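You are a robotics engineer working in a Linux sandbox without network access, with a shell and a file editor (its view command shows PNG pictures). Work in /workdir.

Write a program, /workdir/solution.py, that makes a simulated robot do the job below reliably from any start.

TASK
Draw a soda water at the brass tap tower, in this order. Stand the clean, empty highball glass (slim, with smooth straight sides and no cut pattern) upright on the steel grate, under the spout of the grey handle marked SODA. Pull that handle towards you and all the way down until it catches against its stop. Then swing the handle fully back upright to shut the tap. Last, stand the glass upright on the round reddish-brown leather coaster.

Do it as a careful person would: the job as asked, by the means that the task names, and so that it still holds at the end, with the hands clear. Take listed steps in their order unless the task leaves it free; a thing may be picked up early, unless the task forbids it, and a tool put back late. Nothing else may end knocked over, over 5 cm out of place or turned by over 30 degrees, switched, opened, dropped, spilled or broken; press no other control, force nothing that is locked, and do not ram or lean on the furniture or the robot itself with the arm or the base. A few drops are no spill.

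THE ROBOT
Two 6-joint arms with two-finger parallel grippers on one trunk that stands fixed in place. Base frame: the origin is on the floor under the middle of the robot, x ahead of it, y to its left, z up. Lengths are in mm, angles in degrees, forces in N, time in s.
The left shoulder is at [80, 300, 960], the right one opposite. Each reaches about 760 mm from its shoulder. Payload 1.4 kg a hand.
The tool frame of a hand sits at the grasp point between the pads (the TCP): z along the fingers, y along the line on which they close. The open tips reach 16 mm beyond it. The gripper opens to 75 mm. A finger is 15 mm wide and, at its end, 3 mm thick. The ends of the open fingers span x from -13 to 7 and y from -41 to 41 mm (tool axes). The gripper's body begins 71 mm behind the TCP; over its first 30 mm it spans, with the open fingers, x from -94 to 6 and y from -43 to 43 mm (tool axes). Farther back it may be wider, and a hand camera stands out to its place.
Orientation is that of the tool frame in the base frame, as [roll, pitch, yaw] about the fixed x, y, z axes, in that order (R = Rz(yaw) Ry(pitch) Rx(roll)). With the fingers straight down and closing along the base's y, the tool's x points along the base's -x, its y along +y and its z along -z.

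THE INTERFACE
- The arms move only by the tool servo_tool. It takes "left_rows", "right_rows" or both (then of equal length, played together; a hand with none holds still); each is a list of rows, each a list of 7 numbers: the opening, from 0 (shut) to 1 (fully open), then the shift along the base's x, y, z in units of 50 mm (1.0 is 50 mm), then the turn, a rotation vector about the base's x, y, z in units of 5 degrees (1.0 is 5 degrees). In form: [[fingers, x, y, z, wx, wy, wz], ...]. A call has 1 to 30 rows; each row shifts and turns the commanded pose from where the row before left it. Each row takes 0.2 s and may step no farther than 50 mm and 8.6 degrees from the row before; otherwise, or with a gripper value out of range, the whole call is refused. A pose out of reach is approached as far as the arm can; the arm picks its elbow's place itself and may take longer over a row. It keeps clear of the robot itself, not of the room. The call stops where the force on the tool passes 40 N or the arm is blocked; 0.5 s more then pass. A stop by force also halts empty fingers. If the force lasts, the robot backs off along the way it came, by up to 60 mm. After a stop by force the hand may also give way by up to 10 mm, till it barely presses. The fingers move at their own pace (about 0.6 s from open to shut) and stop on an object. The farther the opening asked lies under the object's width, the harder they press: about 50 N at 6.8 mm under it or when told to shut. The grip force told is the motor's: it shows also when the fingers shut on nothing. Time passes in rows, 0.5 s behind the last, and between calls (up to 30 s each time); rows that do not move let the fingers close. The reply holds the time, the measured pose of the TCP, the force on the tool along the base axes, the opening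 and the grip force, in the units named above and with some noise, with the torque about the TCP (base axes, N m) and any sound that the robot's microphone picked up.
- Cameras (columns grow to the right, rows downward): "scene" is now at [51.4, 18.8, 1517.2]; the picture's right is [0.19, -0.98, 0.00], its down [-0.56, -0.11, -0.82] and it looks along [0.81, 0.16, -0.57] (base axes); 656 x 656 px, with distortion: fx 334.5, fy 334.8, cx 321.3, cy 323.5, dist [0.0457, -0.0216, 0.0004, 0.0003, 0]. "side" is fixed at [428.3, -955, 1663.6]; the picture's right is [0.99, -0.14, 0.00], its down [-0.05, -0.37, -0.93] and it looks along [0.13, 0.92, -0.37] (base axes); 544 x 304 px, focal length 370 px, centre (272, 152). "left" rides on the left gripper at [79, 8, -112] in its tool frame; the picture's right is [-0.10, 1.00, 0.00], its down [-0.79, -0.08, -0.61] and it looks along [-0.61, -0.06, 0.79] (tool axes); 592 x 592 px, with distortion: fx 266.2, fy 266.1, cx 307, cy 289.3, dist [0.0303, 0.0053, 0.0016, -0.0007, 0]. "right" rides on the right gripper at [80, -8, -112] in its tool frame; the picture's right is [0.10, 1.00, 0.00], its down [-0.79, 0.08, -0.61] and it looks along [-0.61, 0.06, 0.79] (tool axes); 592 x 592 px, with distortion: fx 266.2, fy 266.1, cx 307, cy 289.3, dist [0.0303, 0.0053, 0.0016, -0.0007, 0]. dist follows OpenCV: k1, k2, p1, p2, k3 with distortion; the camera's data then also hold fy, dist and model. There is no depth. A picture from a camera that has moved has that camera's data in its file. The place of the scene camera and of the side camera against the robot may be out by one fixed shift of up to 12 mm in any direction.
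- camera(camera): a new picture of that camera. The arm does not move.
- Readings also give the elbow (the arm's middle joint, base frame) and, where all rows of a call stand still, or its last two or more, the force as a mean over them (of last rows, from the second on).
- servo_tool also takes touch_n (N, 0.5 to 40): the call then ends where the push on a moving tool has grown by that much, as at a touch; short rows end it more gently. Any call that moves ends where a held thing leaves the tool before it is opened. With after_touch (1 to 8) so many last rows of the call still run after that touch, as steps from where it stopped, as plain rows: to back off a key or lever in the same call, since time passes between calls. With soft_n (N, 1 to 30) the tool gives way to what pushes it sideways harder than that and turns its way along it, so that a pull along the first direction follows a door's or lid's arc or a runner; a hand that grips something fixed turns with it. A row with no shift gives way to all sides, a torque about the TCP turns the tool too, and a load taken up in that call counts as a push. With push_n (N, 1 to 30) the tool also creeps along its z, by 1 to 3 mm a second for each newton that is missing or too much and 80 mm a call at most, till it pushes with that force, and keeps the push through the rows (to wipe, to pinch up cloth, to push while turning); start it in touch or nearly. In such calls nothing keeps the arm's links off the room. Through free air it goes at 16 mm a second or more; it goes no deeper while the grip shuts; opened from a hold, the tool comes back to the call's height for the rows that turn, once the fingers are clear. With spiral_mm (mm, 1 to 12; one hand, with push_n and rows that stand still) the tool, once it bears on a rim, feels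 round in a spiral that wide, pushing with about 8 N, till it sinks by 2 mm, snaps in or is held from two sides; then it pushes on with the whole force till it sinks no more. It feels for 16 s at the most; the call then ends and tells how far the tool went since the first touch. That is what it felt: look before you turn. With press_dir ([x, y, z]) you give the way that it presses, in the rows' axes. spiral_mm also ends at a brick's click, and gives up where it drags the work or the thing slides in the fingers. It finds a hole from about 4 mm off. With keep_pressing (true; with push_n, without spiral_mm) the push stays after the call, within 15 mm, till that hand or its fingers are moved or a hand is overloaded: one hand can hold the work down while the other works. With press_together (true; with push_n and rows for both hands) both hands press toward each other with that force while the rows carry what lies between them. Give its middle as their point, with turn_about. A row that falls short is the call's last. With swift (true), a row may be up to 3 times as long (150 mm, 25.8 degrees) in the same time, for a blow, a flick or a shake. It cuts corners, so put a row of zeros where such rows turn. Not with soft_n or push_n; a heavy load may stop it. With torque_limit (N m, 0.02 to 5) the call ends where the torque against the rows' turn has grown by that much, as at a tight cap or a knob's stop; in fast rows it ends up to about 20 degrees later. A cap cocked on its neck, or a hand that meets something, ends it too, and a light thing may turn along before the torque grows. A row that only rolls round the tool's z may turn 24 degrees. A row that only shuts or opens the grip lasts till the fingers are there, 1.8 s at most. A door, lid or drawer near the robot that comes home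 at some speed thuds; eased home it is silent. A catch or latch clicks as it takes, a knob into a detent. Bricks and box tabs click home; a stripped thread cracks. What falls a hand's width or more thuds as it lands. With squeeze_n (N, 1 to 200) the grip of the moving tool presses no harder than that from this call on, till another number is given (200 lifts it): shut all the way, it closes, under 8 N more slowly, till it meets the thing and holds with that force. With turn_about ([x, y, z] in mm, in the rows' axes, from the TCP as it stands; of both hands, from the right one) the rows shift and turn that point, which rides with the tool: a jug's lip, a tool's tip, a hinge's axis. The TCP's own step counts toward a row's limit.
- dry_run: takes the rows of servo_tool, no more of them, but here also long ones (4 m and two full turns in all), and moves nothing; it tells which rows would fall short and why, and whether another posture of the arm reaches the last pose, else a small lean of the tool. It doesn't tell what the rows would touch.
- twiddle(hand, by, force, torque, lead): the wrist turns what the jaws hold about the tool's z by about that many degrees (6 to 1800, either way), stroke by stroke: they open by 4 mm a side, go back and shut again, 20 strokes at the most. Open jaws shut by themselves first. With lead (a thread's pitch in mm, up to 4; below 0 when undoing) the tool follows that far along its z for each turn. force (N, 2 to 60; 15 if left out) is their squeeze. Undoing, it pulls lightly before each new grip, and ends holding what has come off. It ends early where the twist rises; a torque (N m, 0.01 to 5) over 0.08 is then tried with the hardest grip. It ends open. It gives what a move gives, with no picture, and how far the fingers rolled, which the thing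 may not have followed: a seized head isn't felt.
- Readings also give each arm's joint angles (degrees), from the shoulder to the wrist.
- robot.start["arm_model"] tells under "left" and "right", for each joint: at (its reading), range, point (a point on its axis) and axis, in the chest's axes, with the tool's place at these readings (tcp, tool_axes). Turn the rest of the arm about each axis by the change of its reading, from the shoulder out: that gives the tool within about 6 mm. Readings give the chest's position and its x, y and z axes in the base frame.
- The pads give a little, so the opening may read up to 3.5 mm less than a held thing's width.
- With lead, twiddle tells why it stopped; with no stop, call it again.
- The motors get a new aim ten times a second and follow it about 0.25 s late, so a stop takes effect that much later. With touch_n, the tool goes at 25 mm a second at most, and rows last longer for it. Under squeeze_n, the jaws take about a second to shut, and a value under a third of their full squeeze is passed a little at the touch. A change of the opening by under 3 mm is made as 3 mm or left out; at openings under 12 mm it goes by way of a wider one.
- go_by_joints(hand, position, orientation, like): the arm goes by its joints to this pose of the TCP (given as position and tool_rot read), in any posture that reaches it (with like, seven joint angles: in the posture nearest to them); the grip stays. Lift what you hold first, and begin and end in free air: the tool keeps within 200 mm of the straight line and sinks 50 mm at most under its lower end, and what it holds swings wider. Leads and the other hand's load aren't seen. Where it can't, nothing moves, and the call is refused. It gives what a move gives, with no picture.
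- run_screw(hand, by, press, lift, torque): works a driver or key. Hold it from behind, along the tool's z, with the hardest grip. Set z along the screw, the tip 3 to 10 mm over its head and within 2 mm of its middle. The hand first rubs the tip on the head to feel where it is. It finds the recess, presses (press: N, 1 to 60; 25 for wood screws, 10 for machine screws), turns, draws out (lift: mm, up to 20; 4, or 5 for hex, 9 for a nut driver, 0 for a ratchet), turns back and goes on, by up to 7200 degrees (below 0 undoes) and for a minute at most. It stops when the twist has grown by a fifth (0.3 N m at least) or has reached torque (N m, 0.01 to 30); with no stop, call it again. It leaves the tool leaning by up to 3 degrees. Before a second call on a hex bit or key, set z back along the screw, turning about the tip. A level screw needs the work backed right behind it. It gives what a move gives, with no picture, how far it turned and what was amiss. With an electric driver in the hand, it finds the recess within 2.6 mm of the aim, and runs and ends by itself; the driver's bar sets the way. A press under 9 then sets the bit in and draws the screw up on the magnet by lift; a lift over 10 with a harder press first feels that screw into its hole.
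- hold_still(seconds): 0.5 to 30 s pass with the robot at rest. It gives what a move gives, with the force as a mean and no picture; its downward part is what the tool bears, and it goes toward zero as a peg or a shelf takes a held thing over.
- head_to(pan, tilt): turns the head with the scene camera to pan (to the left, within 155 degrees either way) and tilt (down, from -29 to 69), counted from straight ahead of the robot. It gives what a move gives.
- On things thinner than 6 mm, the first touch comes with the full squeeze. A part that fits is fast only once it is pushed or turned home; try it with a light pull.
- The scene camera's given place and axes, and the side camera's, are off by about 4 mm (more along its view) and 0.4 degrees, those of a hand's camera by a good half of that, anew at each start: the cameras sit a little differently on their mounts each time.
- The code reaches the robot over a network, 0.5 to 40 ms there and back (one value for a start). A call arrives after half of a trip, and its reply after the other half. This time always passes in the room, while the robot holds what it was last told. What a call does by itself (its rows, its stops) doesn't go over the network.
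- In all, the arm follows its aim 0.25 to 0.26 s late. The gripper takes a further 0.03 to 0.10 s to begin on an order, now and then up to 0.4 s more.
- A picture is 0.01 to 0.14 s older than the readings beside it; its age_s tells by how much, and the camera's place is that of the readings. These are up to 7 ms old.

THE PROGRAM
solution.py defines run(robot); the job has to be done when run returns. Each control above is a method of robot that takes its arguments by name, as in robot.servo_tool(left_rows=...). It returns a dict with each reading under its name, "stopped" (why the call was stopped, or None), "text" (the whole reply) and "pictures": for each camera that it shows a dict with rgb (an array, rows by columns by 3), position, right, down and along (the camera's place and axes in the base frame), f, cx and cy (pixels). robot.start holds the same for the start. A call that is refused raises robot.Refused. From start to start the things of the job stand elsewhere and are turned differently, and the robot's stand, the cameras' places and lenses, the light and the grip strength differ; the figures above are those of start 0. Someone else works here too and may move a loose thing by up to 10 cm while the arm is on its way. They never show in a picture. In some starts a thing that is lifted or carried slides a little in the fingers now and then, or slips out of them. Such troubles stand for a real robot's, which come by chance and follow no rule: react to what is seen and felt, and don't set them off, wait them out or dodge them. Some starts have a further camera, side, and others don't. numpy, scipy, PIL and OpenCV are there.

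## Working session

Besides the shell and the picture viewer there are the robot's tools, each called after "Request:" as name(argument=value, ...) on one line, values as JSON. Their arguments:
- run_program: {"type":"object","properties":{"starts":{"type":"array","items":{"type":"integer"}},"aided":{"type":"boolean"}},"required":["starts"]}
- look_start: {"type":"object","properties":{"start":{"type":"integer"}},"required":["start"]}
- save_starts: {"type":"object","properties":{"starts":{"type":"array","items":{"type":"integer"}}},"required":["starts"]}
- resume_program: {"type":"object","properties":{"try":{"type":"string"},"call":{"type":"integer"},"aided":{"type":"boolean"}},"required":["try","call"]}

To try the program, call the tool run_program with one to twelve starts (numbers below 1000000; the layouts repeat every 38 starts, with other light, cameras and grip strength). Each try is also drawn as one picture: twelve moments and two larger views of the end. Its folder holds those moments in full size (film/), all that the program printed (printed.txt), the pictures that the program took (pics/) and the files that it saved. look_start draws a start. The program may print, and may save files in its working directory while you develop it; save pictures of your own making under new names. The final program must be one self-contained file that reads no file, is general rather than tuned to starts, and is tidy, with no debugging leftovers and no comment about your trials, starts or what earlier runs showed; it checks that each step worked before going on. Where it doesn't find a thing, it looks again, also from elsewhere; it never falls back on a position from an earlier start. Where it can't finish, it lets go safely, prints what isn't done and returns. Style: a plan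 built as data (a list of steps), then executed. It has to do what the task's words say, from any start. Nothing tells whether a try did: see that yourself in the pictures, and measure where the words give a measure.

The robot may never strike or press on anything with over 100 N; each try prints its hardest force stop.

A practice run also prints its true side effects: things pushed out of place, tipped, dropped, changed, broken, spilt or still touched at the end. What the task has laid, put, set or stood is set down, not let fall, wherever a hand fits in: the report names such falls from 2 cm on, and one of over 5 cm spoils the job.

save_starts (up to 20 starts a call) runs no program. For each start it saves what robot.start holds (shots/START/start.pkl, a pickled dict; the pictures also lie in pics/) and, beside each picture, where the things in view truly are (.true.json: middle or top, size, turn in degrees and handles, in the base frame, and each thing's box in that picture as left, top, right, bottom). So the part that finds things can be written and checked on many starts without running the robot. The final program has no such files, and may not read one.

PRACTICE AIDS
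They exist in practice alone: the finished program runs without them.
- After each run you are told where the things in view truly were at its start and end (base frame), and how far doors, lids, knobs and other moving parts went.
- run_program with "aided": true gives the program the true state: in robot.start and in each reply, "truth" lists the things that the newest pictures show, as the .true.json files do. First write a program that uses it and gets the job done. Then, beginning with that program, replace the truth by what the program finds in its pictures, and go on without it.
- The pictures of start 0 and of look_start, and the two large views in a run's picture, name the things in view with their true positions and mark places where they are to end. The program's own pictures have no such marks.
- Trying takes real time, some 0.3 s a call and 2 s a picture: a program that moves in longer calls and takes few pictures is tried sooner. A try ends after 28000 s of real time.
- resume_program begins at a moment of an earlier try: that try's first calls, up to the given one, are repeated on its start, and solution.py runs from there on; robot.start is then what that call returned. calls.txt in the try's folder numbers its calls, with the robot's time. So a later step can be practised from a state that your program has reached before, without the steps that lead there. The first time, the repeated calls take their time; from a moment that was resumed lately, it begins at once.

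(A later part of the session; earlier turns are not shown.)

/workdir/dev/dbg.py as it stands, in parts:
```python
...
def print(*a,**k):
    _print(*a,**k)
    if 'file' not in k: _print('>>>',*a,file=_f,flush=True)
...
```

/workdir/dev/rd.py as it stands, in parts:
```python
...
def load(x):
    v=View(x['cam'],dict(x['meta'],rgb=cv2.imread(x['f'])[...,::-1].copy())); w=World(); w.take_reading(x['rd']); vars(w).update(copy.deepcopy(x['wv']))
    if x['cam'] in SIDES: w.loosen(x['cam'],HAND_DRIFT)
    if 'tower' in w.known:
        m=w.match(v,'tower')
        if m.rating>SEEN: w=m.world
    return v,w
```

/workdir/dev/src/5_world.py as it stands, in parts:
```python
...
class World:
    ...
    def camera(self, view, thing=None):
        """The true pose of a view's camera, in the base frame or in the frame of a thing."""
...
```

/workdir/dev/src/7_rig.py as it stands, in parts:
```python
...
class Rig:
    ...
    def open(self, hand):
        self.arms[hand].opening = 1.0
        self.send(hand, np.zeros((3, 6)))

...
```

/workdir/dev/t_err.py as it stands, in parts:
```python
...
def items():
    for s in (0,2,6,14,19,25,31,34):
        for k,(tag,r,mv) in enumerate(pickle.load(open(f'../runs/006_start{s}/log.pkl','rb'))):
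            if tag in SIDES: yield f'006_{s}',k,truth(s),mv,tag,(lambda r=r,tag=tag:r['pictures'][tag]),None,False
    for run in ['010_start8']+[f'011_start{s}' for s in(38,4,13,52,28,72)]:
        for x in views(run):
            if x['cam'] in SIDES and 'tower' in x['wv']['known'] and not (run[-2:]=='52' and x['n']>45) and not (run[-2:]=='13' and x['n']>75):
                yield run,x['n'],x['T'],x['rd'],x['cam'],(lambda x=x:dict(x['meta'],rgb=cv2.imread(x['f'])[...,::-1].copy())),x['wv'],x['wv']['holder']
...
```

```bash
cd /workdir; cat dev/src/5_world.py; cat dev/dbg.py
```

```text
# ---------------------------------------------------------------------------- what is believed

# The parts of the filter's state, each with its doubt at the outset.
ARM_DOUBT = {
    "root": (5, 5, 5, 0.6, 0.6, 0.3),  # error of the arm's seat on the trunk
    "joints": (0.6, 0.7, 0.7, 2.5, 2.5, 2.5),  # errors of the joints' readings
    "tool": (1, 1, 1, 0.3, 0.3, 0.3),  # what is left of the tool's error, in its own frame
    "mount": (2, 2, 2),  # error of the camera's seat on the hand
}
FIRST_DOUBT = {
    "tower": (12, 12, 3),  # x, y, yaw
    "handle": (1,),  # angle from upright
    "glass": (4, 4, 0.5),  # foot, while it stands
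    "coaster": (4, 4, 0.2),  # underside
    "grip": (3, 1.5, 4, 1, 4),  # the hand on the held glass, as in Grip
    "scene": (6, 6, 6, 0.4, 0.4, 0.4),  # error of the head camera's pose
    **{f"{hand} {part}": doubt for hand in SIDES for part, doubt in ARM_DOUBT.items()},
}
OWNERS = np.array([name for name, doubt in FIRST_DOUBT.items() for _ in doubt])
SHAPE_DOUBT = np.diag([0.5, 0.5, 0.5, 0.12, 0.12, 0.12]) ** 2
NUDGE = {"glass": (1.5, 1.5, 0), "coaster": (0.3, 0.3, 0)}  # doubt gained between two looks
TRAVEL_DRIFT = np.array([1.5, 1.5, 1.5, 0.35, 0.35, 0.35])  # doubt gained while a joint turns 40 degrees
FEWEST_POINTS = 12
BY_CHANCE = 0.11  # the rating that an outline gets where there is no such thing
SEEN = 0.19  # the least rating at which an outline counts as found
NEW_PLACE_HANDICAP = {"tower": 0.04, "glass": 0.03, "coaster": 0.1}

Grip = namedtuple("Grip", "pitch roll depth side height")
Match = namedtuple("Match", "rating in_sight world")


def grip_pose(grip):
    """The tool in the frame of the glass that it holds."""
    return Pose(grip[2:], heading(0, *grip[:2]))


def rate(view, camera, thing, outline, reach=0):
    rating, in_sight = view.rate(camera, outline, reach)
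    return rating * (view.red_inside(camera, outline) if thing == "coaster" else 1), in_sight


def best_of(matches):
    return max(matches, key=lambda match: match.rating)


def pooled(ratings):
    """One rating from those of several pictures, and how much was in sight in all."""
    in_sight = sum(share for _, share in ratings)
    evidence = sum((rating - BY_CHANCE) * share for rating, share in ratings)
    return BY_CHANCE + evidence / np.sqrt(in_sight + 0.3), in_sight


class World:
    """The places of things and the errors of the robot's senses, with their covariance."""

    def __init__(self):
        self.mean = np.zeros(len(OWNERS))
        self.covariance = np.diag(np.concatenate(list(FIRST_DOUBT.values()))) ** 2
        self.known = frozenset()
        self.tap_offset = TAP_OFFSETS[0]
        self.holder = None
        self.tried_stances = ()  # from which a hand has gone for the glass without getting it
        self.joints, self.read_tools = {}, {}

    def __getitem__(self, name):
        return self.mean[OWNERS == name]

    def shifted(self, change):
        world = copy.copy(self)
        world.mean, world.covariance = self.mean + change, self.covariance.copy()
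        return world

    def forgetting(self, thing):
        world = copy.copy(self)
        world.known -= {thing}
        return world

    def loosen(self, name, doubt):
        self.covariance[OWNERS == name, OWNERS == name] += np.square(doubt)

    def reset(self, name, value):
        self.mean[OWNERS == name] = value
        self.covariance[OWNERS == name] = self.covariance[:, OWNERS == name] = 0
        self.loosen(name, FIRST_DOUBT[name])
        self.known |= {name}

    def anchor(self, name):
        """Takes a part as exact, so that all else is reckoned against it."""
        part = OWNERS == name
        rows = self.covariance[part]
        self.covariance -= rows.T @ np.linalg.solve(rows[:, part] + 1e-4 * np.eye(len(rows)), rows)

    def take_reading(self, reply):
        """Notes where the arms are; the error of a reading drifts as its arm moves."""
        for hand in SIDES:
            axes = Rotation.from_euler("xyz", reply[hand + "_tool_rot"], degrees=True).as_matrix()
            joints = np.delete(reply[hand + "_joint angles"], 2)
            travel = np.abs(joints - self.joints.get(hand, joints)).max()
            self.loosen(hand + " tool", np.sqrt(travel / 40) * TRAVEL_DRIFT)
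            self.joints[hand], self.read_tools[hand] = joints, Pose(reply[hand + "_position"], axes)

    def add_load(self, hand, weight):
        self.mean[OWNERS == hand + " joints"] -= UNREAD_SAG * sag(hand, self.joints[hand], weight)

    def root_error(self, hand):
        return Pose(arm_root(hand)).moved(self[hand + " root"]) @ Pose(-arm_root(hand))

    def tool_error(self, hand):
        return ORIGIN.moved(self[hand + " tool"])

    def tool_at(self, hand, joints):
        """Where a tool truly is at some joint readings."""
        return self.root_error(hand) @ tool_of(hand, joints + self[hand + " joints"]) @ self.tool_error(hand)

    def joints_for(self, hand, tool):
        """The joint readings at which a tool truly has the given pose."""
        tool = self.root_error(hand).inverse() @ tool @ self.tool_error(hand).inverse()
        return joints_of(hand, tool) - self[hand + " joints"]

    def frame(self, thing):
        """The true pose of a thing or of a hand's tool."""
        if thing in SIDES:
            return self.tool_at(thing, self.joints[thing])
        if thing == "tower":
            x, y, yaw = self["tower"]
            return Pose((x, y, COUNTER_HEIGHT), turn(yaw * Z))
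        if thing == "handle":
            return self.pivot() @ Pose((0, 0, 0), turn(-self["handle"] * Y))
        if thing == "glass" and self.holder:
            return self.frame(self.holder) @ grip_pose(self["grip"]).inverse()
        return Pose(self[thing])

    def take_glass(self, hand):
        """From now on the glass goes with the hand, whose pads have centred it."""
        tool = self.frame(hand)
        _, pitch, yaw = Rotation.from_matrix(tool.axes @ LEVEL_HAND.T).as_euler("xyz", degrees=True)
        depth, _, height = (tool.at - self["glass"]) @ turn(yaw * Z)
        self.reset("grip", Grip(pitch, 0, depth, 0, height))
        self.holder, self.tried_stances = hand, ()

    def leave_glass(self):
        between_pads = self.frame("glass")(Grip(*self["grip"]).height * Z)
        self.reset("glass", self.grounded(between_pads, FOOT_RADIUS - 5))
        self.holder = None

    def with_glass_down(self):
        """The same world, but with the held glass slid down to stand on what lies below it."""
        world = self.shifted(0)
        world.leave_glass()
        world.take_glass(self.holder)
        return world

    def pivot(self):
        return self.frame("tower") @ Pose((0, self.tap_offset, PIVOT_HEIGHT))

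    def place(self, name):
        """Where the glass's foot belongs on the grate or on the coaster."""
        if name == "grate":
            return self.frame("tower")(np.array([-SPOUT_REACH, self.tap_offset, GRATE_HEIGHT]))
        return self["coaster"] + COASTER_HEIGHT * Z

    def grounded(self, spots, radius=0.0):
        """Spots moved to the height of the highest surface within a radius of them."""
        spots = spots * (1, 1, 0) + COUNTER_HEIGHT * Z
        rise = GRATE_HEIGHT * (TRAY.distance(self.frame("tower").inverse()(spots + TRAY.centre * Z)) < radius)
        if "coaster" in self.known:
            rise = np.maximum(rise, COASTER_HEIGHT * (length(spots - self["coaster"]) < COASTER_RADIUS + radius))
        return spots + rise[..., None] * Z

    def solids(self, thing):
        if thing == "tower":
            fixed = [y for y in TAP_OFFSETS if y != self.tap_offset or "handle" not in self.known]
            return TOWER + [handle_on(np.array([0, y, PIVOT_HEIGHT])) for y in fixed]
        return [{"handle": handle_on(np.zeros(3)), "glass": GLASS, "coaster": COASTER}[thing]]

    def outline(self, thing, eye):
        if thing in SIDES:
            return fingers_outline(thing)
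        if thing in ("tower", "handle"):
            return solids_outline(self.solids(thing), eye)
        return glass_outline(eye) if thing == "glass" else coaster_outline(eye)

    def camera(self, view, thing=None):
        """The true pose of a view's camera, in the base frame or in the frame of a thing."""
        if view.name in SIDES:
            seat = self.read_tools[view.name].inverse() @ view.pose
            pose = self.frame(view.name) @ seat.shifted(self[view.name + " mount"])
        else:
            pose = view.pose.moved(self[view.name])
        return self.frame(thing).inverse() @ pose if thing else pose

    def unhidden(self, view, thing):
        """A view without the areas where the robot or the glass may stand before a thing."""
        if thing in SIDES:
            return view
        areas, camera = [], self.camera(view)
        for hand in SIDES:
            if hand == view.name:
                areas.append(view.to_pixels(OWN_HAND_AREA * (SIDES[hand], 1)))
                continue
            centres, radii = arm_balls(hand, self.joints[hand], self.frame(hand))
            for centre, radius in zip(camera.inverse()(centres), radii):
                if centre[2] > radius:
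                    areas.append(view.project(ORIGIN, Rod(centre, 1.001 * centre, radius).corners()[:36]))
        if thing != "glass" and "glass" in self.known:
            slim = GLASS.corners() * (0.9, 0.9, 1)
            areas.append(cv2.convexHull(np.float32(view.project(self.camera(view, "glass"), slim))))
        return view.without(areas)

    def match(self, view, thing):
        """Lays a thing's outline on a picture, near where it is believed to be."""
        view, camera = self.unhidden(view, thing), self.camera(view, thing)
        nudged = [self.shifted(step).camera(view, thing) for step in 0.01 * np.eye(len(OWNERS))]
        effect = np.array([camera.offset_to(other) for other in nudged]).T / 0.01
        prior = effect @ self.covariance @ effect.T + SHAPE_DOUBT
        world, offset = self.shifted(0), np.zeros(6)
        outline = view.visible_part(camera, self.outline(thing, camera.at))
        if len(outline.points) >= FEWEST_POINTS:
            offset = view.search(camera, outline, prior)
        whole = self.outline(thing, camera.moved(offset).at)
        outline = view.visible_part(camera.moved(offset), whole)
        if len(outline.points) < FEWEST_POINTS:
            return Match(0.0, 0.0, world)
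        offset, information = view.polish(camera, outline, prior, offset)
        gain = world.covariance @ effect.T @ np.linalg.inv(prior)
        world.mean += gain @ offset
        world.covariance -= gain @ (prior - np.linalg.inv(information + np.linalg.inv(prior))) @ gain.T
        world.covariance = (world.covariance + world.covariance.T) / 2
        return Match(*rate(view, camera.moved(offset), thing, whole), world)

    def scan(self, view, thing, spots):
        """Rates a thing's outline at many spots at once."""
        view, camera = self.unhidden(view, thing), self.camera(view)
        outline = self.outline(thing, camera.at - (spots.mean(0) if thing == "tower" else spots))
        outline = outline._replace(points=outline.points + spots[:, None])
        return rate(view, camera, thing, outline, reach=2 if thing == "tower" else 1)

    def track(self, views, thing, spot=None):
        """Matches a thing in several pictures, near its believed place or else near a spot."""
        world, ratings = self.shifted(0), []
        if spot is None:
            world.loosen(thing, NUDGE[thing])
        else:
            world.reset(thing, spot * (1, 1, 0) if thing == "tower" else spot)
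        for view in views:
            match = world.match(view, thing)
            ratings.append(match[:2])
            if match.rating > SEEN:
                world = match.world
        return Match(*pooled(ratings), world)

    def find(self, views, thing):
        """Seeks a thing anywhere in the working area."""
        if thing == "tower":
            spots = grid((380, 860), (-400, 600), 8) + COUNTER_HEIGHT * Z
        else:
            spots = self.forgetting(thing).grounded(self.frame("tower")(grid((-250, 260), (-500, 120), 4)))
        ratings, _ = pooled([self.scan(view, thing, spots) for view in views])
        matches = [self.track(views, thing)] if thing in self.known else []
        for _ in range(4):
            spot = spots[ratings.argmax()]
            ratings[length(spots - spot) < 20] = -1
            match = self.track(views, thing, spot)
            matches.append(match._replace(rating=match.rating - NEW_PLACE_HANDICAP[thing]))
        return best_of(matches)

    def pick_grey_handle(self, view):
        """The soda handle's tint lies between those of the teal and the orange one."""
        faces = [np.linspace((-11, y, PIVOT_HEIGHT + 40), (-11, y, PIVOT_HEIGHT + 125), 15) for y in TAP_OFFSETS]
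        warmth = np.median(view.tint(view.project(self.camera(view, "tower"), np.array(faces))), 1) @ (1, 0, -1)
        self.tap_offset = TAP_OFFSETS[np.argsort(warmth)[1]]
        self.known |= {"handle"}




# ======== dev logging ========
import pickle as _pk, time as _tm, traceback as _tb
np.set_printoptions(precision=1,suppress=True,linewidth=220)
_f=open('log.txt','w'); _S=dict(truth={},n=0,views=[],depth=0,rig=None)
def _L(*a): print(*a,file=_f,flush=True)
def _tr():
    g=_S['truth'].pop('highball glass',None); t=_S['truth'].pop('soda tap',None); c=_S['truth'].pop('coaster',None); o=''
    if g and (g['centre'],g['tilt'])!=_S.get('g'): o+=f" |G {g['centre'][:2]} z{g['foot_top_z'][0]} t{g['tilt']}"; _S['g']=(g['centre'],g['tilt'])
    if c and c['centre']!=_S.get('c'): o+=f" |C {c['centre'][:2]}"; _S['c']=c['centre']
    if t and abs(t['now'])!=_S.get('t'): o+=f" |tap {t['now']} {t['pivot'][:2]}"; _S['t']=abs(t['now'])
    return o
class _Robot:
    def __init__(s,r): s.r=r; s.start=r.start; s.Refused=r.Refused
    def __getattr__(s,k):
        def call(**kw):
            r=getattr(s.r,k)(**kw); _S['n']+=1; T=r.pop('truth',None) or []
            for t in (T.get('things',[]) if isinstance(T,dict) else T): _S['truth'][t['name']]=t
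            if k=='camera':
                c=kw['camera']; w=_S['rig'].world
                _S['views'].append((_S['n'],c,{a:b for a,b in r['pictures'][c].items() if a!='rgb'},{a:copy.deepcopy(b) for a,b in vars(w).items() if a not in('read_tools','tried_stances')},{a:b for a,b in _S['rig'].reading.items() if a not in('pictures','text')},dict(_S['truth'])))
                _L(f"#{_S['n']} PIC {c}{_tr()}")
            else:
                x={a:b for a,b in r.items() if 'sound' in a or 'reach' in a or 'hear' in a}
                if x or r['stopped']: _L('   !!',r['stopped'],x)
            return r
        return call
def _wrap(cls,name,after,before=None):
    old=getattr(cls,name)
    def new(self,*a,**k):
        if before: before(self,*a,**k)
        r=old(self,*a,**k); after and after(self,r,*a,**k); return r
    setattr(cls,name,new)
def _st(s,h): return f"F{np.array(s.reading[h+'_wrist_force']).round()} w{s.width(h)}"+(f" glass {s.world.frame('glass').at}" if s.world.holder else '')+(f" ang {s.handle_angle():.1f}" if s.tap_hand else '')
def _fol(s,r,h,P,load=None):
    e=tool_of(h,P[-1]).offset_to(s.world.read_tools[h]); _L(f"#{_S['n']} {s.reading['time_s']} {h[0]} n{len(P)} at {s.world.frame(h).at.round()} err {e[:3]} {length(e[3:]):.1f} q3 {s.world.joints[h][2]:.0f}",_st(s,h))
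_wrap(Rig,'follow',_fol)
for _n in('close','relax','open'): _wrap(Rig,_n,lambda s,r,h,*a,_n=_n,**k:_L(f"#{_S['n']} {s.reading['time_s']} {h[0]} {_n} at {s.world.frame(h).at}",_st(s,h)))
def _val(w,t,v):
    if t in SIDES: return w[t+' mount']
    if t=='tower': return f"{w[t]} e {w[v.name] if v.name=='scene' else w.read_tools[v.name].offset_to(w.frame(v.name))}"
    if t=='glass' and w.holder: g=w.frame(t); return f"mid {g(72.5*Z)[:2]} z {g.at[2]:.1f} t {np.degrees(np.arccos(g.axes[2,2])):.1f} grip {w['grip']}"
    return w[t]
def _m(s,r,v,t,*a,**k):
    if not _S['depth']: _L(f"     {t} {r.rating:.2f} s{r.in_sight:.1f}",_val(r.world,t,v))
    else: _S['sub'].append(f"{r.rating:.2f}"[1:])
_wrap(World,'match',_m)
def _b(s,*a,**k): _S['depth']+=1; _S['sub']=[]
def _t(s,r,v,t,*a,**k): _S['depth']-=1; _L(f"       try {t} {r.rating:.2f} s{r.in_sight:.1f}",r.world[t],*_S['sub'])
_wrap(World,'track',_t,_b)
_wrap(World,'find',lambda s,r,v,t:_L(f"     FIND {t} {r.rating:.2f}",r.world[t]))
for _n in('stand_glass_on','take_handle','open_tap','shut_tap','put_aside','let_go','rest_glass'): _wrap(Bartender,_n,None,lambda s,*a,_n=_n,**k:_L('==',_n,*a))
_wrap(Bartender,'pick_up',None,lambda s,st:_L('== pick',st.hand,tuple(st.grip),st.foot,round(st.yaw),round(st.cost,2)))
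_wrap(Bartender,'carry',None,lambda s,l,p=None:_L('== carry',p,l.end.foot,round(l.end.yaw),round(l.cost,2)))
PLAN=[s._replace(action=getattr(Bartender,s.action.__name__)) for s in PLAN]
_wrap(Bartender,'__init__',lambda s,r,*a:_S.update(rig=s))
_run=run; _print=print
def print(*a,**k):
    _print(*a,**k)
    if 'file' not in k: _print('>>>',*a,file=_f,flush=True)
def run(robot):
    try: _run(_Robot(robot))
    finally: _pk.dump(_S['views'],open('views.pkl','wb')); _L('cpu',round(_tm.process_time()))
```

```bash
cd /workdir; cat > solution.py <<'E'
def run(robot):
    s=robot.start
    print({k:s[k] for k in s if k in('time_s','stopped','left_position','left_tool_rot','left_grip_width','left_wrist_force','left_joint angles','right_position','right_tool_rot','right_grip_width','right_wrist_force')})
    for c in('left','scene'):
        r=robot.camera(camera=c); T=r.get('truth') or []
        for t in (T.get('things',[]) if isinstance(T,dict) else T):
            if t['name'] in('highball glass','coaster'): print(c,t['name'],t['centre'],t.get('tilt'),t.get('foot_top_z'))
E
```

```text
(no output)
```

Request:
resume_program(try="025_start2004", call=162, aided=true)

```text
start 2004: the program ran to its end; ended at 225 s after 2 calls; force stops 1, the hardest at 46 N; side effects: none; picture: runs/026_start2004/film.png
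truly, at the start (base frame, mm): highball glass middle [463.0, -62.0, 1023.0], turned -159.0 degrees; soda tap stand top [560.0, 170.0, 962.0], turned -90.0 degrees; soda tap middle [630.0, 170.0, 1324.0], turned to 0.0 degrees (shut 0.0, open 40.0); coaster middle [729.0, 37.0, 952.0], turned 27.0 degrees; glass washer power switch middle [395.0, -500.0, 854.0], turned to 36.0 degrees (shut 0.0, open 36.0); napkin bundle middle [568.0, -587.0, 1040.0], turned 70.0 degrees; soda bottle middle [220.0, 620.0, 900.0], turned 90.0 degrees; water glass middle [600.0, -599.0, 1003.0], turned 90.0 degrees; rinser star middle [510.0, 630.0, 975.0], slid to -0.0 (shut 0.0, open 8.0); whisky bottle middle [540.0, -754.0, 1077.0], turned 78.0 degrees; glass washer wash key middle [404.0, -830.0, 855.0], slid to -0.0 (shut 0.0, open 3.0); tonic tap middle [630.0, 300.0, 1324.0], turned to 0.0 degrees (shut 0.0, open 40.0)
truly, at the end (base frame, mm): highball glass middle [721.0, 39.0, 1026.0], turned -129.0 degrees; soda tap stand top [560.0, 170.0, 962.0], turned -90.0 degrees; soda tap middle [630.0, 170.0, 1324.0], turned to 0.3 degrees (shut 0.0, open 40.0); coaster middle [729.0, 37.0, 952.0], turned 27.0 degrees; tonic tap middle [630.0, 300.0, 1324.0], turned to 0.0 degrees (shut 0.0, open 40.0); pale ale tap middle [630.0, 430.0, 1324.0], turned to 0.0 degrees (shut 0.0, open 40.0); glass washer power switch middle [395.0, -500.0, 854.0], turned to 36.0 degrees (shut 0.0, open 36.0); napkin bundle middle [568.0, -587.0, 1040.0], turned 70.0 degrees; used shot glass middle [684.0, -344.0, 980.0], turned 127.0 degrees
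truly, parts that move: soda tap turns from 0 (shut) to 40 (open) degrees: 0 at the start, 0 to 40 on the way, 0.3 at the end; glass washer power switch turns from 0 (shut) to 36 (open) degrees: 36 at the start, 36 to 36 on the way, 36 at the end; rinser star slides from 0 (shut) to 8 (open) mm: -0 at the start, -0 to -0 on the way, -0 at the end; glass washer wash key slides from 0 (shut) to 3 (open) mm: -0 at the start, -0 to -0 on the way, -0 at the end; tonic tap turns from 0 (shut) to 40 (open) degrees: 0 at the start, 0 to 0 on the way, 0 at the end; pale ale tap turns from 0 (shut) to 40 (open) degrees: 0 at the start, 0 to 0 on the way, 0 at the end
{'stopped': None, 'time_s': 224.9, 'left_position': [306.3, 301.1, 1180.6], 'left_tool_rot': [178.9, 60.4, 164.1], 'left_wrist_force': [-0.7, -1.2, -1.7], 'left_grip_width': 74.9, 'left_joint angles': [-13.9, -33.5, 0.0, 97.7, 58.6, 65.5, -15.6], 'right_position': [310.4, -301.3, 1173.9], 'right_tool_rot': [-179.9, 59.7, -165.3], 'right_wrist_force': [-0.3, -0.2, 0.6], 'right_grip_width': 74.9}
left highball glass [721.0, 39.0, 1026.0] 0 [954.0, 1099.0]
left coaster [729.0, 37.0, 952.0] 0 [950.0, 954.0]
scene highball glass [721.0, 39.0, 1026.0] 0 [954.0, 1099.0]
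scene coaster [729.0, 37.0, 952.0] 0 [950.0, 954.0]
```

Request:
resume_program(try="025_start2004", call=177, aided=true)

```text
start 2004: the program ran to its end; ended at 252 s after 2 calls; force stops 0; side effects: tap high is still touched; picture: runs/027_start2004/film.png
truly, at the start (base frame, mm): highball glass middle [463.0, -62.0, 1023.0], turned -159.0 degrees; soda tap stand top [560.0, 170.0, 962.0], turned -90.0 degrees; soda tap middle [630.0, 170.0, 1324.0], turned to 0.0 degrees (shut 0.0, open 40.0); coaster middle [729.0, 37.0, 952.0], turned 27.0 degrees; glass washer power switch middle [395.0, -500.0, 854.0], turned to 36.0 degrees (shut 0.0, open 36.0); napkin bundle middle [568.0, -587.0, 1040.0], turned 70.0 degrees; soda bottle middle [220.0, 620.0, 900.0], turned 90.0 degrees; water glass middle [600.0, -599.0, 1003.0], turned 90.0 degrees; rinser star middle [510.0, 630.0, 975.0], slid to -0.0 (shut 0.0, open 8.0); whisky bottle middle [540.0, -754.0, 1077.0], turned 78.0 degrees; glass washer wash key middle [404.0, -830.0, 855.0], slid to -0.0 (shut 0.0, open 3.0); tonic tap middle [630.0, 300.0, 1324.0], turned to 0.0 degrees (shut 0.0, open 40.0)
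truly, at the end (base frame, mm): highball glass middle [721.0, 39.0, 1027.0], turned -129.0 degrees; soda tap stand top [560.0, 170.0, 962.0], turned -90.0 degrees; soda tap middle [630.0, 170.0, 1324.0], turned to 0.3 degrees (shut 0.0, open 40.0); coaster middle [729.0, 37.0, 952.0], turned 27.0 degrees; brandy bottle middle [1060.0, 120.0, 1075.0], turned 88.0 degrees; tonic tap middle [630.0, 300.0, 1324.0], turned to 0.0 degrees (shut 0.0, open 40.0); glass washer power switch middle [395.0, -500.0, 854.0], turned to 36.0 degrees (shut 0.0, open 36.0); used shot glass middle [684.0, -344.0, 980.0], turned 127.0 degrees; napkin bundle middle [568.0, -587.0, 1040.0], turned 70.0 degrees; used cut glass middle [774.0, -370.0, 1038.0], turned 171.0 degrees
truly, parts that move: soda tap turns from 0 (shut) to 40 (open) degrees: 0 at the start, 0 to 0.3 on the way, 0.3 at the end; glass washer power switch turns from 0 (shut) to 36 (open) degrees: 36 at the start, 36 to 36 on the way, 36 at the end; rinser star slides from 0 (shut) to 8 (open) mm: -0 at the start, -0 to -0 on the way, -0 at the end; glass washer wash key slides from 0 (shut) to 3 (open) mm: -0 at the start, -0 to -0 on the way, -0 at the end; tonic tap turns from 0 (shut) to 40 (open) degrees: 0 at the start, 0 to 0 on the way, 0 at the end; pale ale tap turns from 0 (shut) to 40 (open) degrees: 0 at the start, 0 to 0 on the way, 0 at the end
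{'stopped': None, 'time_s': 251.9, 'left_position': [729.5, 41.1, 1071.9], 'left_tool_rot': [-164.0, 88.0, -160.9], 'left_wrist_force': [-0.6, 0.3, 0.7], 'left_grip_width': 65.0, 'left_joint angles': [27.9, 59.4, 0.0, 37.5, -4.6, 121.0, 1.7], 'right_position': [310.4, -301.4, 1174.0], 'right_tool_rot': [-179.9, 59.7, -165.3], 'right_wrist_force': [0.3, -0.2, 0.5], 'right_grip_width': 74.9}
left highball glass [721.0, 39.0, 1027.0] 0 [954.0, 1099.0]
left coaster [729.0, 37.0, 952.0] 0 [950.0, 954.0]
scene highball glass [721.0, 39.0, 1027.0] 0 [954.0, 1099.0]
scene coaster [729.0, 37.0, 952.0] 0 [950.0, 954.0]
```

```bash
cd /workdir; cp solution.py dev/probe_read.py; cp dev/final_v2.py solution.py
```

```text
(no output)
```

```bash
cd /workdir; cp dev/probe_read.py solution.py
```

```text
(no output)
```

Request:
resume_program(try="025_start2004", call=178, aided=true)

```text
start 2004: the program ran to its end; ended at 254 s after 2 calls; force stops 0; side effects: none; picture: runs/028_start2004/film.png
truly, at the start (base frame, mm): highball glass middle [463.0, -62.0, 1023.0], turned -159.0 degrees; soda tap stand top [560.0, 170.0, 962.0], turned -90.0 degrees; soda tap middle [630.0, 170.0, 1324.0], turned to 0.0 degrees (shut 0.0, open 40.0); coaster middle [729.0, 37.0, 952.0], turned 27.0 degrees; glass washer power switch middle [395.0, -500.0, 854.0], turned to 36.0 degrees (shut 0.0, open 36.0); napkin bundle middle [568.0, -587.0, 1040.0], turned 70.0 degrees; soda bottle middle [220.0, 620.0, 900.0], turned 90.0 degrees; water glass middle [600.0, -599.0, 1003.0], turned 90.0 degrees; rinser star middle [510.0, 630.0, 975.0], slid to -0.0 (shut 0.0, open 8.0); whisky bottle middle [540.0, -754.0, 1077.0], turned 78.0 degrees; glass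 washer wash key middle [404.0, -830.0, 855.0], slid to -0.0 (shut 0.0, open 3.0); tonic tap middle [630.0, 300.0, 1324.0], turned to 0.0 degrees (shut 0.0, open 40.0)
truly, at the end (base frame, mm): highball glass middle [750.0, 32.0, 1028.0], turned -130.0 degrees; soda tap stand top [560.0, 170.0, 962.0], turned -90.0 degrees; soda tap middle [630.0, 170.0, 1324.0], turned to 0.3 degrees (shut 0.0, open 40.0); coaster middle [729.0, 37.0, 952.0], turned 27.0 degrees; tonic tap middle [630.0, 300.0, 1324.0], turned to 0.0 degrees (shut 0.0, open 40.0); brandy bottle middle [1060.0, 120.0, 1075.0], turned 88.0 degrees; glass washer power switch middle [395.0, -500.0, 854.0], turned to 36.0 degrees (shut 0.0, open 36.0); napkin bundle middle [568.0, -587.0, 1040.0], turned 70.0 degrees; used shot glass middle [684.0, -344.0, 980.0], turned 127.0 degrees; used cut glass middle [774.0, -370.0, 1038.0], turned 171.0 degrees; pale ale tap middle [630.0, 430.0, 1324.0], turned to 0.0 degrees (shut 0.0, open 40.0)
truly, parts that move: soda tap turns from 0 (shut) to 40 (open) degrees: 0 at the start, 0 to 0.3 on the way, 0.3 at the end; glass washer power switch turns from 0 (shut) to 36 (open) degrees: 36 at the start, 36 to 36 on the way, 36 at the end; rinser star slides from 0 (shut) to 8 (open) mm: -0 at the start, -0 to -0 on the way, -0 at the end; glass washer wash key slides from 0 (shut) to 3 (open) mm: -0 at the start, -0 to -0 on the way, -0 at the end; tonic tap turns from 0 (shut) to 40 (open) degrees: 0 at the start, 0 to 0 on the way, 0 at the end; pale ale tap turns from 0 (shut) to 40 (open) degrees: 0 at the start, 0 to 0 on the way, 0 at the end
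{'stopped': None, 'time_s': 253.4, 'left_position': [727.2, 43.2, 1134.4], 'left_tool_rot': [-49.6, 85.2, -46.0], 'left_wrist_force': [-2.5, 1.1, -0.5], 'left_grip_width': 65.5, 'left_joint angles': [28.0, 60.8, 0.0, 25.5, 0.0, 121.6, 1.8], 'right_position': [310.5, -301.4, 1174.1], 'right_tool_rot': [-179.9, 59.7, -165.3], 'right_wrist_force': [0.1, 0.1, -0.6], 'right_grip_width': 74.9}
left highball glass [752.0, 31.0, 1030.0] 9 [951.0, 1108.0]
left coaster [729.0, 37.0, 952.0] 0 [950.0, 954.0]
scene highball glass [750.0, 32.0, 1027.0] 2 [954.0, 1101.0]
scene coaster [729.0, 37.0, 952.0] 0 [950.0, 955.0]
```

Request:
resume_program(try="025_start2004", call=179, aided=true)

```text
start 2004: the program ran to its end; ended at 256 s after 2 calls; force stops 0; side effects: tap high is still touched; picture: runs/029_start2004/film.png
truly, at the start (base frame, mm): highball glass middle [463.0, -62.0, 1023.0], turned -159.0 degrees; soda tap stand top [560.0, 170.0, 962.0], turned -90.0 degrees; soda tap middle [630.0, 170.0, 1324.0], turned to 0.0 degrees (shut 0.0, open 40.0); coaster middle [729.0, 37.0, 952.0], turned 27.0 degrees; glass washer power switch middle [395.0, -500.0, 854.0], turned to 36.0 degrees (shut 0.0, open 36.0); napkin bundle middle [568.0, -587.0, 1040.0], turned 70.0 degrees; soda bottle middle [220.0, 620.0, 900.0], turned 90.0 degrees; water glass middle [600.0, -599.0, 1003.0], turned 90.0 degrees; rinser star middle [510.0, 630.0, 975.0], slid to -0.0 (shut 0.0, open 8.0); whisky bottle middle [540.0, -754.0, 1077.0], turned 78.0 degrees; glass washer wash key middle [404.0, -830.0, 855.0], slid to -0.0 (shut 0.0, open 3.0); tonic tap middle [630.0, 300.0, 1324.0], turned to 0.0 degrees (shut 0.0, open 40.0)
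truly, at the end (base frame, mm): highball glass middle [723.0, 39.0, 1034.0], turned -129.0 degrees; soda tap stand top [560.0, 170.0, 962.0], turned -90.0 degrees; soda tap middle [630.0, 170.0, 1324.0], turned to 0.3 degrees (shut 0.0, open 40.0); coaster middle [729.0, 37.0, 952.0], turned 27.0 degrees; brandy bottle middle [1060.0, 120.0, 1075.0], turned 88.0 degrees; tonic tap middle [630.0, 300.0, 1324.0], turned to 0.0 degrees (shut 0.0, open 40.0); glass washer power switch middle [395.0, -500.0, 854.0], turned to 36.0 degrees (shut 0.0, open 36.0); used shot glass middle [684.0, -344.0, 980.0], turned 127.0 degrees; napkin bundle middle [568.0, -587.0, 1040.0], turned 70.0 degrees; used cut glass middle [774.0, -370.0, 1038.0], turned 171.0 degrees
truly, parts that move: soda tap turns from 0 (shut) to 40 (open) degrees: 0 at the start, 0 to 0.3 on the way, 0.3 at the end; glass washer power switch turns from 0 (shut) to 36 (open) degrees: 36 at the start, 36 to 36 on the way, 36 at the end; rinser star slides from 0 (shut) to 8 (open) mm: -0 at the start, -0 to -0 on the way, -0 at the end; glass washer wash key slides from 0 (shut) to 3 (open) mm: -0 at the start, -0 to -0 on the way, -0 at the end; tonic tap turns from 0 (shut) to 40 (open) degrees: 0 at the start, 0 to 0 on the way, 0 at the end
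{'stopped': None, 'time_s': 256.0, 'left_position': [728.0, 41.9, 1085.5], 'left_tool_rot': [169.8, 86.4, 173.4], 'left_wrist_force': [4.2, -2.3, -2.5], 'left_grip_width': 65.0, 'left_joint angles': [28.0, 62.7, 0.0, 26.3, 5.2, 121.6, 1.6], 'right_position': [310.5, -301.4, 1174.1], 'right_tool_rot': [-179.9, 59.7, -165.3], 'right_wrist_force': [0.0, 0.0, -0.6], 'right_grip_width': 74.9}
left highball glass [723.0, 39.0, 1034.0] 2 [960.0, 1108.0]
left coaster [729.0, 37.0, 952.0] 0 [950.0, 954.0]
scene highball glass [723.0, 39.0, 1034.0] 2 [960.0, 1108.0]
scene coaster [729.0, 37.0, 952.0] 0 [950.0, 954.0]
```

Request:
resume_program(try="025_start2004", call=181, aided=true)

```text
start 2004: the program ran to its end; ended at 261 s after 2 calls; force stops 0; side effects: tap high is still touched; picture: runs/030_start2004/film.png
truly, at the start (base frame, mm): highball glass middle [463.0, -62.0, 1023.0], turned -159.0 degrees; soda tap stand top [560.0, 170.0, 962.0], turned -90.0 degrees; soda tap middle [630.0, 170.0, 1324.0], turned to 0.0 degrees (shut 0.0, open 40.0); coaster middle [729.0, 37.0, 952.0], turned 27.0 degrees; glass washer power switch middle [395.0, -500.0, 854.0], turned to 36.0 degrees (shut 0.0, open 36.0); napkin bundle middle [568.0, -587.0, 1040.0], turned 70.0 degrees; soda bottle middle [220.0, 620.0, 900.0], turned 90.0 degrees; water glass middle [600.0, -599.0, 1003.0], turned 90.0 degrees; rinser star middle [510.0, 630.0, 975.0], slid to -0.0 (shut 0.0, open 8.0); whisky bottle middle [540.0, -754.0, 1077.0], turned 78.0 degrees; glass washer wash key middle [404.0, -830.0, 855.0], slid to -0.0 (shut 0.0, open 3.0); tonic tap middle [630.0, 300.0, 1324.0], turned to 0.0 degrees (shut 0.0, open 40.0)
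truly, at the end (base frame, mm): highball glass middle [722.0, 39.0, 1033.0], turned -129.0 degrees; soda tap stand top [560.0, 170.0, 962.0], turned -90.0 degrees; soda tap middle [630.0, 170.0, 1324.0], turned to 0.3 degrees (shut 0.0, open 40.0); coaster middle [729.0, 37.0, 952.0], turned 27.0 degrees; brandy bottle middle [1060.0, 120.0, 1075.0], turned 88.0 degrees; tonic tap middle [630.0, 300.0, 1324.0], turned to 0.0 degrees (shut 0.0, open 40.0); glass washer power switch middle [395.0, -500.0, 854.0], turned to 36.0 degrees (shut 0.0, open 36.0); used shot glass middle [684.0, -344.0, 980.0], turned 127.0 degrees; napkin bundle middle [568.0, -587.0, 1040.0], turned 70.0 degrees; used cut glass middle [774.0, -370.0, 1038.0], turned 171.0 degrees
truly, parts that move: soda tap turns from 0 (shut) to 40 (open) degrees: 0 at the start, 0 to 0.3 on the way, 0.3 at the end; glass washer power switch turns from 0 (shut) to 36 (open) degrees: 36 at the start, 36 to 36 on the way, 36 at the end; rinser star slides from 0 (shut) to 8 (open) mm: -0 at the start, -0 to -0 on the way, -0 at the end; glass washer wash key slides from 0 (shut) to 3 (open) mm: -0 at the start, -0 to -0 on the way, -0 at the end; tonic tap turns from 0 (shut) to 40 (open) degrees: 0 at the start, 0 to 0 on the way, 0 at the end
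{'stopped': None, 'time_s': 261.1, 'left_position': [727.3, 42.0, 1085.3], 'left_tool_rot': [165.6, 86.0, 169.2], 'left_wrist_force': [-6.3, 3.2, -5.5], 'left_grip_width': 65.0, 'left_joint angles': [28.1, 62.7, 0.0, 26.0, 5.8, 121.6, 1.4], 'right_position': [310.5, -301.4, 1174.1], 'right_tool_rot': [-179.9, 59.7, -165.3], 'right_wrist_force': [0.0, 0.0, -0.6], 'right_grip_width': 74.9}
left highball glass [722.0, 39.0, 1033.0] 3 [959.0, 1108.0]
left coaster [729.0, 37.0, 952.0] 0 [950.0, 954.0]
scene highball glass [722.0, 39.0, 1033.0] 3 [959.0, 1108.0]
scene coaster [729.0, 37.0, 952.0] 0 [950.0, 954.0]
```

```bash
cd /workdir; cp dev/final_v2.py solution.py; ls runs/02[6-9]* runs/030*; ls runs/027*/pics
```

```text
runs/026_start2004:
calls.txt
film
film.png
pics
printed.txt
solution.py

runs/027_start2004:
calls.txt
film
film.png
pics
printed.txt
solution.py

runs/028_start2004:
calls.txt
film
film.png
pics
printed.txt
solution.py

runs/029_start2004:
calls.txt
film
film.png
pics
printed.txt
solution.py

runs/030_start2004:
calls.txt
film
film.png
pics
printed.txt
solution.py
211_left.json
211_left.png
212_scene.json
212_scene.png
```

```bash
cd /workdir; cp dev/probe_read.py solution.py; sed -n 70,95p runs/025_start2004/calls.txt | tr '\n' ';'; echo; sed -n 128,150p runs/025_start2002/calls.txt | tr '\n' ';'; cat runs/025_start2002/printed.txt
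```

```text
70 94.8 s servo_tool;71 95.8 s servo_tool;72 96.7 s servo_tool;73 97.7 s servo_tool;74 100.2 s servo_tool;75 100.2 s camera;76 100.7 s camera;77 106.2 s servo_tool;78 107.1 s servo_tool;79 107.9 s servo_tool;80 108.6 s servo_tool;81 109.4 s servo_tool;82 110.4 s hold_still;83 112.3 s servo_tool;84 113.5 s servo_tool;85 114.2 s servo_tool;86 115.0 s servo_tool;87 116.1 s servo_tool;88 117.0 s servo_tool;89 118.3 s servo_tool;90 119.8 s servo_tool;91 121.8 s servo_tool;92 121.8 s camera;93 122.4 s camera;94 122.8 s camera;95 126.2 s servo_tool;
128 182.9 s camera;129 186.1 s servo_tool;130 186.1 s camera;131 187.9 s servo_tool;132 187.9 s camera;133 189.8 s servo_tool;134 189.8 s camera;135 190.4 s camera;136 194.4 s servo_tool;137 194.4 s camera;138 196.5 s servo_tool;139 199.0 s servo_tool;140 200.3 s servo_tool;141 203.5 s servo_tool;142 209.2 s servo_tool;143 209.2 s camera;144 209.7 s camera;145 210.1 s camera;146 222.4 s servo_tool;147 223.1 s servo_tool;148 223.1 s camera;149 224.3 s servo_tool;150 225.0 s servo_tool;Trying again: the glass has slid in the fingers.
Trying again: the right arm stopped: stopped in row 4 (right hand): the force on the tool passed its limit at 40 N (the readings are from after the stop); the commanded pose is now the measured one.
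The soda water stands on the coaster.
```

Request:
resume_program(try="025_start2002", call=138, aided=true)

```text
start 2002: the program ran to its end; ended at 197 s after 2 calls; force stops 1, the hardest at 40 N; side effects: tap high is still touched; picture: runs/031_start2002/film.png
truly, at the start (base frame, mm): highball glass middle [470.0, -101.0, 1023.0], turned 171.0 degrees; soda tap stand top [560.0, 120.0, 962.0], turned -90.0 degrees; soda tap middle [630.0, 120.0, 1324.0], turned to 0.0 degrees (shut 0.0, open 40.0); coaster middle [715.0, -10.0, 952.0], turned 3.0 degrees; glass washer power switch middle [395.0, -550.0, 854.0], turned to 36.0 degrees (shut 0.0, open 36.0); soda bottle middle [220.0, 570.0, 900.0], turned 90.0 degrees; rinser star middle [510.0, 580.0, 975.0], slid to -0.0 (shut 0.0, open 8.0); napkin bundle middle [568.0, -637.0, 1040.0], turned 70.0 degrees; water glass middle [600.0, -649.0, 1003.0], turned 90.0 degrees; tonic tap middle [630.0, 250.0, 1324.0], turned to 0.0 degrees (shut 0.0, open 40.0); pale ale tap middle [630.0, 380.0, 1324.0], turned to 0.0 degrees (shut 0.0, open 40.0)
truly, at the end (base frame, mm): highball glass middle [613.0, 78.0, 1037.0], turned -156.0 degrees; soda tap stand top [560.0, 120.0, 962.0], turned -90.0 degrees; soda tap middle [630.0, 120.0, 1324.0], turned to 0.0 degrees (shut 0.0, open 40.0); coaster middle [715.0, -10.0, 952.0], turned 3.0 degrees; tonic tap middle [630.0, 250.0, 1324.0], turned to 0.0 degrees (shut 0.0, open 40.0); pale ale tap middle [630.0, 380.0, 1324.0], turned to 0.0 degrees (shut 0.0, open 40.0); rinser star middle [510.0, 580.0, 975.0], slid to -0.0 (shut 0.0, open 8.0); soda bottle middle [220.0, 570.0, 900.0], turned 90.0 degrees; brandy bottle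 middle [1060.0, 70.0, 1075.0], turned 88.0 degrees
truly, parts that move: soda tap turns from 0 (shut) to 40 (open) degrees: 0 at the start, 0 to 40 on the way, 0 at the end; glass washer power switch turns from 0 (shut) to 36 (open) degrees: 36 at the start, 36 to 36 on the way, 36 at the end; rinser star slides from 0 (shut) to 8 (open) mm: -0 at the start, -0 to -0 on the way, -0 at the end; tonic tap turns from 0 (shut) to 40 (open) degrees: 0 at the start, 0 to 0 on the way, 0 at the end; pale ale tap turns from 0 (shut) to 40 (open) degrees: 0 at the start, 0 to 0 on the way, 0 at the end
{'stopped': 'stopped in row 4 (right hand): the force on the tool passed its limit at 40 N (the readings are from after the stop); the commanded pose is now the measured one', 'time_s': 196.5, 'left_position': [306.5, 299.9, 1174.3], 'left_tool_rot': [179.6, 59.7, 164.4], 'left_wrist_force': [0.0, 0.1, -0.9], 'left_grip_width': 75.0, 'left_joint angles': [-13.8, -33.5, 0.0, 98.7, 58.5, 65.3, -15.8], 'right_position': [634.7, 80.2, 1080.6], 'right_tool_rot': [-145.3, 80.8, -120.5], 'right_wrist_force': [-2.9, -1.6, -1.2], 'right_grip_width': 62.4}
left highball glass [613.0, 78.0, 1037.0] 6 [961.0, 1113.0]
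left coaster [715.0, -10.0, 952.0] 0 [950.0, 954.0]
scene highball glass [613.0, 78.0, 1037.0] 6 [961.0, 1113.0]
scene coaster [715.0, -10.0, 952.0] 0 [950.0, 954.0]
```

Request:
resume_program(try="025_start2004", call=88, aided=true)

```text
start 2004: the program ran to its end; ended at 117 s after 2 calls; force stops 1, the hardest at 46 N; side effects: tower soda is still touched; picture: runs/032_start2004/film.png
truly, at the start (base frame, mm): highball glass middle [463.0, -62.0, 1023.0], turned -159.0 degrees; soda tap stand top [560.0, 170.0, 962.0], turned -90.0 degrees; soda tap middle [630.0, 170.0, 1324.0], turned to 0.0 degrees (shut 0.0, open 40.0); coaster middle [729.0, 37.0, 952.0], turned 27.0 degrees; glass washer power switch middle [395.0, -500.0, 854.0], turned to 36.0 degrees (shut 0.0, open 36.0); napkin bundle middle [568.0, -587.0, 1040.0], turned 70.0 degrees; soda bottle middle [220.0, 620.0, 900.0], turned 90.0 degrees; water glass middle [600.0, -599.0, 1003.0], turned 90.0 degrees; rinser star middle [510.0, 630.0, 975.0], slid to -0.0 (shut 0.0, open 8.0); whisky bottle middle [540.0, -754.0, 1077.0], turned 78.0 degrees; glass washer wash key middle [404.0, -830.0, 855.0], slid to -0.0 (shut 0.0, open 3.0); tonic tap middle [630.0, 300.0, 1324.0], turned to 0.0 degrees (shut 0.0, open 40.0)
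truly, at the end (base frame, mm): highball glass middle [565.0, 173.0, 1035.0], turned -133.0 degrees; soda tap stand top [560.0, 170.0, 962.0], turned -90.0 degrees; soda tap middle [630.0, 170.0, 1324.0], turned to 0.3 degrees (shut 0.0, open 40.0); coaster middle [729.0, 37.0, 952.0], turned 27.0 degrees; tonic tap middle [630.0, 300.0, 1324.0], turned to 0.0 degrees (shut 0.0, open 40.0); pale ale tap middle [630.0, 430.0, 1324.0], turned to 0.0 degrees (shut 0.0, open 40.0); glass washer power switch middle [395.0, -500.0, 854.0], turned to 36.0 degrees (shut 0.0, open 36.0); napkin bundle middle [568.0, -587.0, 1040.0], turned 70.0 degrees; used shot glass middle [684.0, -344.0, 980.0], turned 127.0 degrees
truly, parts that move: soda tap turns from 0 (shut) to 40 (open) degrees: 0 at the start, 0 to 40 on the way, 0.3 at the end; glass washer power switch turns from 0 (shut) to 36 (open) degrees: 36 at the start, 36 to 36 on the way, 36 at the end; rinser star slides from 0 (shut) to 8 (open) mm: -0 at the start, -0 to -0 on the way, -0 at the end; glass washer wash key slides from 0 (shut) to 3 (open) mm: -0 at the start, -0 to -0 on the way, -0 at the end; tonic tap turns from 0 (shut) to 40 (open) degrees: 0 at the start, 0 to 0 on the way, 0 at the end; pale ale tap turns from 0 (shut) to 40 (open) degrees: 0 at the start, 0 to 0 on the way, 0 at the end
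{'stopped': 'stopped in row 1 (left hand): the force on the tool passed its limit at 46 N (the readings are from after the stop); the commanded pose is now the measured one', 'time_s': 117.0, 'left_position': [648.6, 174.3, 1332.8], 'left_tool_rot': [-4.0, 81.0, -2.0], 'left_wrist_force': [0.4, -0.8, 1.1], 'left_grip_width': 31.7, 'left_joint angles': [17.4, 35.0, 0.0, 28.7, 16.8, 109.2, -2.5], 'right_position': [310.5, -301.5, 1174.0], 'right_tool_rot': [-179.9, 59.7, -165.3], 'right_wrist_force': [0.0, 0.0, -0.7], 'right_grip_width': 74.9}
left highball glass [565.0, 173.0, 1035.0] 0 [962.0, 1107.0]
left coaster [729.0, 37.0, 952.0] 0 [950.0, 954.0]
scene highball glass [565.0, 173.0, 1035.0] 0 [962.0, 1107.0]
scene coaster [729.0, 37.0, 952.0] 0 [950.0, 954.0]
```

```bash
cd /workdir; cp dev/final_v2.py solution.py
```

```text
(no output)
```

```bash
cd /workdir; python3 - <<'E'
import json,glob
f=sorted(glob.glob('shots/0/pics/*scene*.true.json'))[0]
d=json.load(open(f))
T=d['things'] if isinstance(d,dict) else d
for t in T:
    if any(k in t['name'] for k in('stand','coaster','highball')): print(t)
if isinstance(d,dict): print({k:v for k,v in d.items() if k!='things'})
E
cat dev/t_plan.py | head -50; grep -h "== carry\|== pick" runs/023_start*/log.txt | head -60
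```

```text
{'name': 'highball glass', 'centre': [694.0, 139.0, 1023.0], 'size': [66.0, 63.0, 145.0], 'yaw': -174.0, 'tilt': 0, 'foot_top_z': [950.0, 1095.0], 'box': [311, 308, 339, 370]}
{'name': 'soda tap stand', 'top': [560.0, 270.0, 962.0], 'size': [100.0, 110.0], 'yaw': -90.0}
{'name': 'coaster', 'centre': [708.0, -89.0, 952.0], 'size': [94.0, 94.0, 4.0], 'yaw': -118.0, 'tilt': 0, 'foot_top_z': [950.0, 954.0], 'box': [396, 358, 435, 385]}
{'time_s': 0.0}
from shape2 import *
import time
for s in range(int(sys.argv[1]),38,2):
    T=truth(s); w=trueworld(T,start(s)); w.known|={'handle'}; o=[]; t0=time.time()
    for place in('grate','coaster'):
        for k in range(3):
            l=next_leg(w,w.place(place))
            if l.cost==np.inf: o.append('NONE'); w.reset('glass',w.place(place)); break
            tw=lambda x:round(x.yaw-bearing(x.foot-arm_root(x.hand)))
            o.append(f"{l.start.hand[0]}{GRIPS.index(l.start.grip)}({tw(l.start)},{tw(l.end)}) {l.cost:.1f}"); w.reset('glass',l.end.foot)
            if length(l.end.foot-w.place(place))<9: break
            o.append(f"via {(l.end.foot-w.frame('tower').at)[:2]}")
        o.append('|')
    h,g=handle_grasp(w)
    print(s,w['tower'][:2],T['highball glass']['centre'][:2],w['coaster'][:2],*o,h,g and (g.at[2],round(np.degrees(np.arcsin(g.axes[2,2])))),round(time.time()-t0))
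== pick left (20, 0, 7, 0, 82) [512.1 -77.8 950.1] -40 1.5
== carry grate [557.9 176.8 962. ] -14 1.5
== pick right (0, 0, -5, 0, 120) [558.5 178.1 962.5] 20 2.94
== carry coaster [764.2 -51.4 954. ] 19 4.47
== pick left (20, 0, 7, 0, 82) [633.7   8.3 950.2] -15 1.62
== carry grate [558.8 177.3 962. ] -14 1.82
== pick right (0, 0, 0, 0, 122) [556.4 175.2 962.6] 68 2.74
== carry coaster [735.5 -13.9 954. ] 23 2.94
== pick left (20, 0, 7, 0, 82) [463.  -61.9 950.1] -42 1.5
== carry grate [561.2 168.  962. ] -15 1.5
== pick left (0, 0, 6, 0, 124) [563.7 170.3 962.4] -14 2.3
== carry coaster [728.3  35.8 954. ] -10 3.99
== pick left (20, 0, 7, 0, 82) [502.8 -70.3 950.1] -40 1.5
== carry grate [567.2 170.9 962. ] -14 1.5
== pick left (20, 0, 7, 0, 82) [510.9 -19.9 950.3] -35 1.5
== carry grate [567.2 170.9 962. ] -14 1.5
== pick right (0, 0, 6, 0, 124) [570.4 171.5 962.6] 19 2.61
== carry coaster [741.2 -41.6 954. ] 21 2.61
== pick right (0, 0, 6, 0, 124) [726.4 -42.5 953.6] 21 2.34
== carry coaster [740.6 -41.6 954. ] 21 2.34
== pick left (20, 0, 7, 0, 82) [515.4 -90.6 949.9] -41 1.5
== carry grate [558.6 168.5 962. ] -15 1.55
== pick right (0, 0, -5, 0, 120) [561.6 168.9 962.5] 67 2.94
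== carry coaster [765.  -63.3 954. ] 19 4.49
== pick left (20, 0, 7, 0, 82) [512.5 -81.3 950.2] -40 1.5
== carry grate [557.7 176.8 962. ] -14 1.5
== pick right (0, 0, -5, 0, 120) [562.6 176.2 962.5] 67 2.94
== carry coaster [764.2 -53.8 954. ] 19 4.57
== pick left (20, 0, 7, 0, 82) [508.9 -83.5 949.9] -41 1.5
== carry grate [555.2 171.4 962. ] -15 1.5
== pick right (0, 0, -5, 0, 120) [555.8 173.7 962.5] 20 2.94
== carry coaster [760.7 -58.8 954. ] 19 4.29
== pick left (20, 0, 7, 0, 82) [509.  -86.4 950.2] -41 1.5
== carry grate [555.6 170.5 962. ] -15 1.5
== pick right (0, 0, -5, 0, 120) [561.7 170.5 962.5] 67 2.94
== carry coaster [762. -61. 954.] 19 4.41
```

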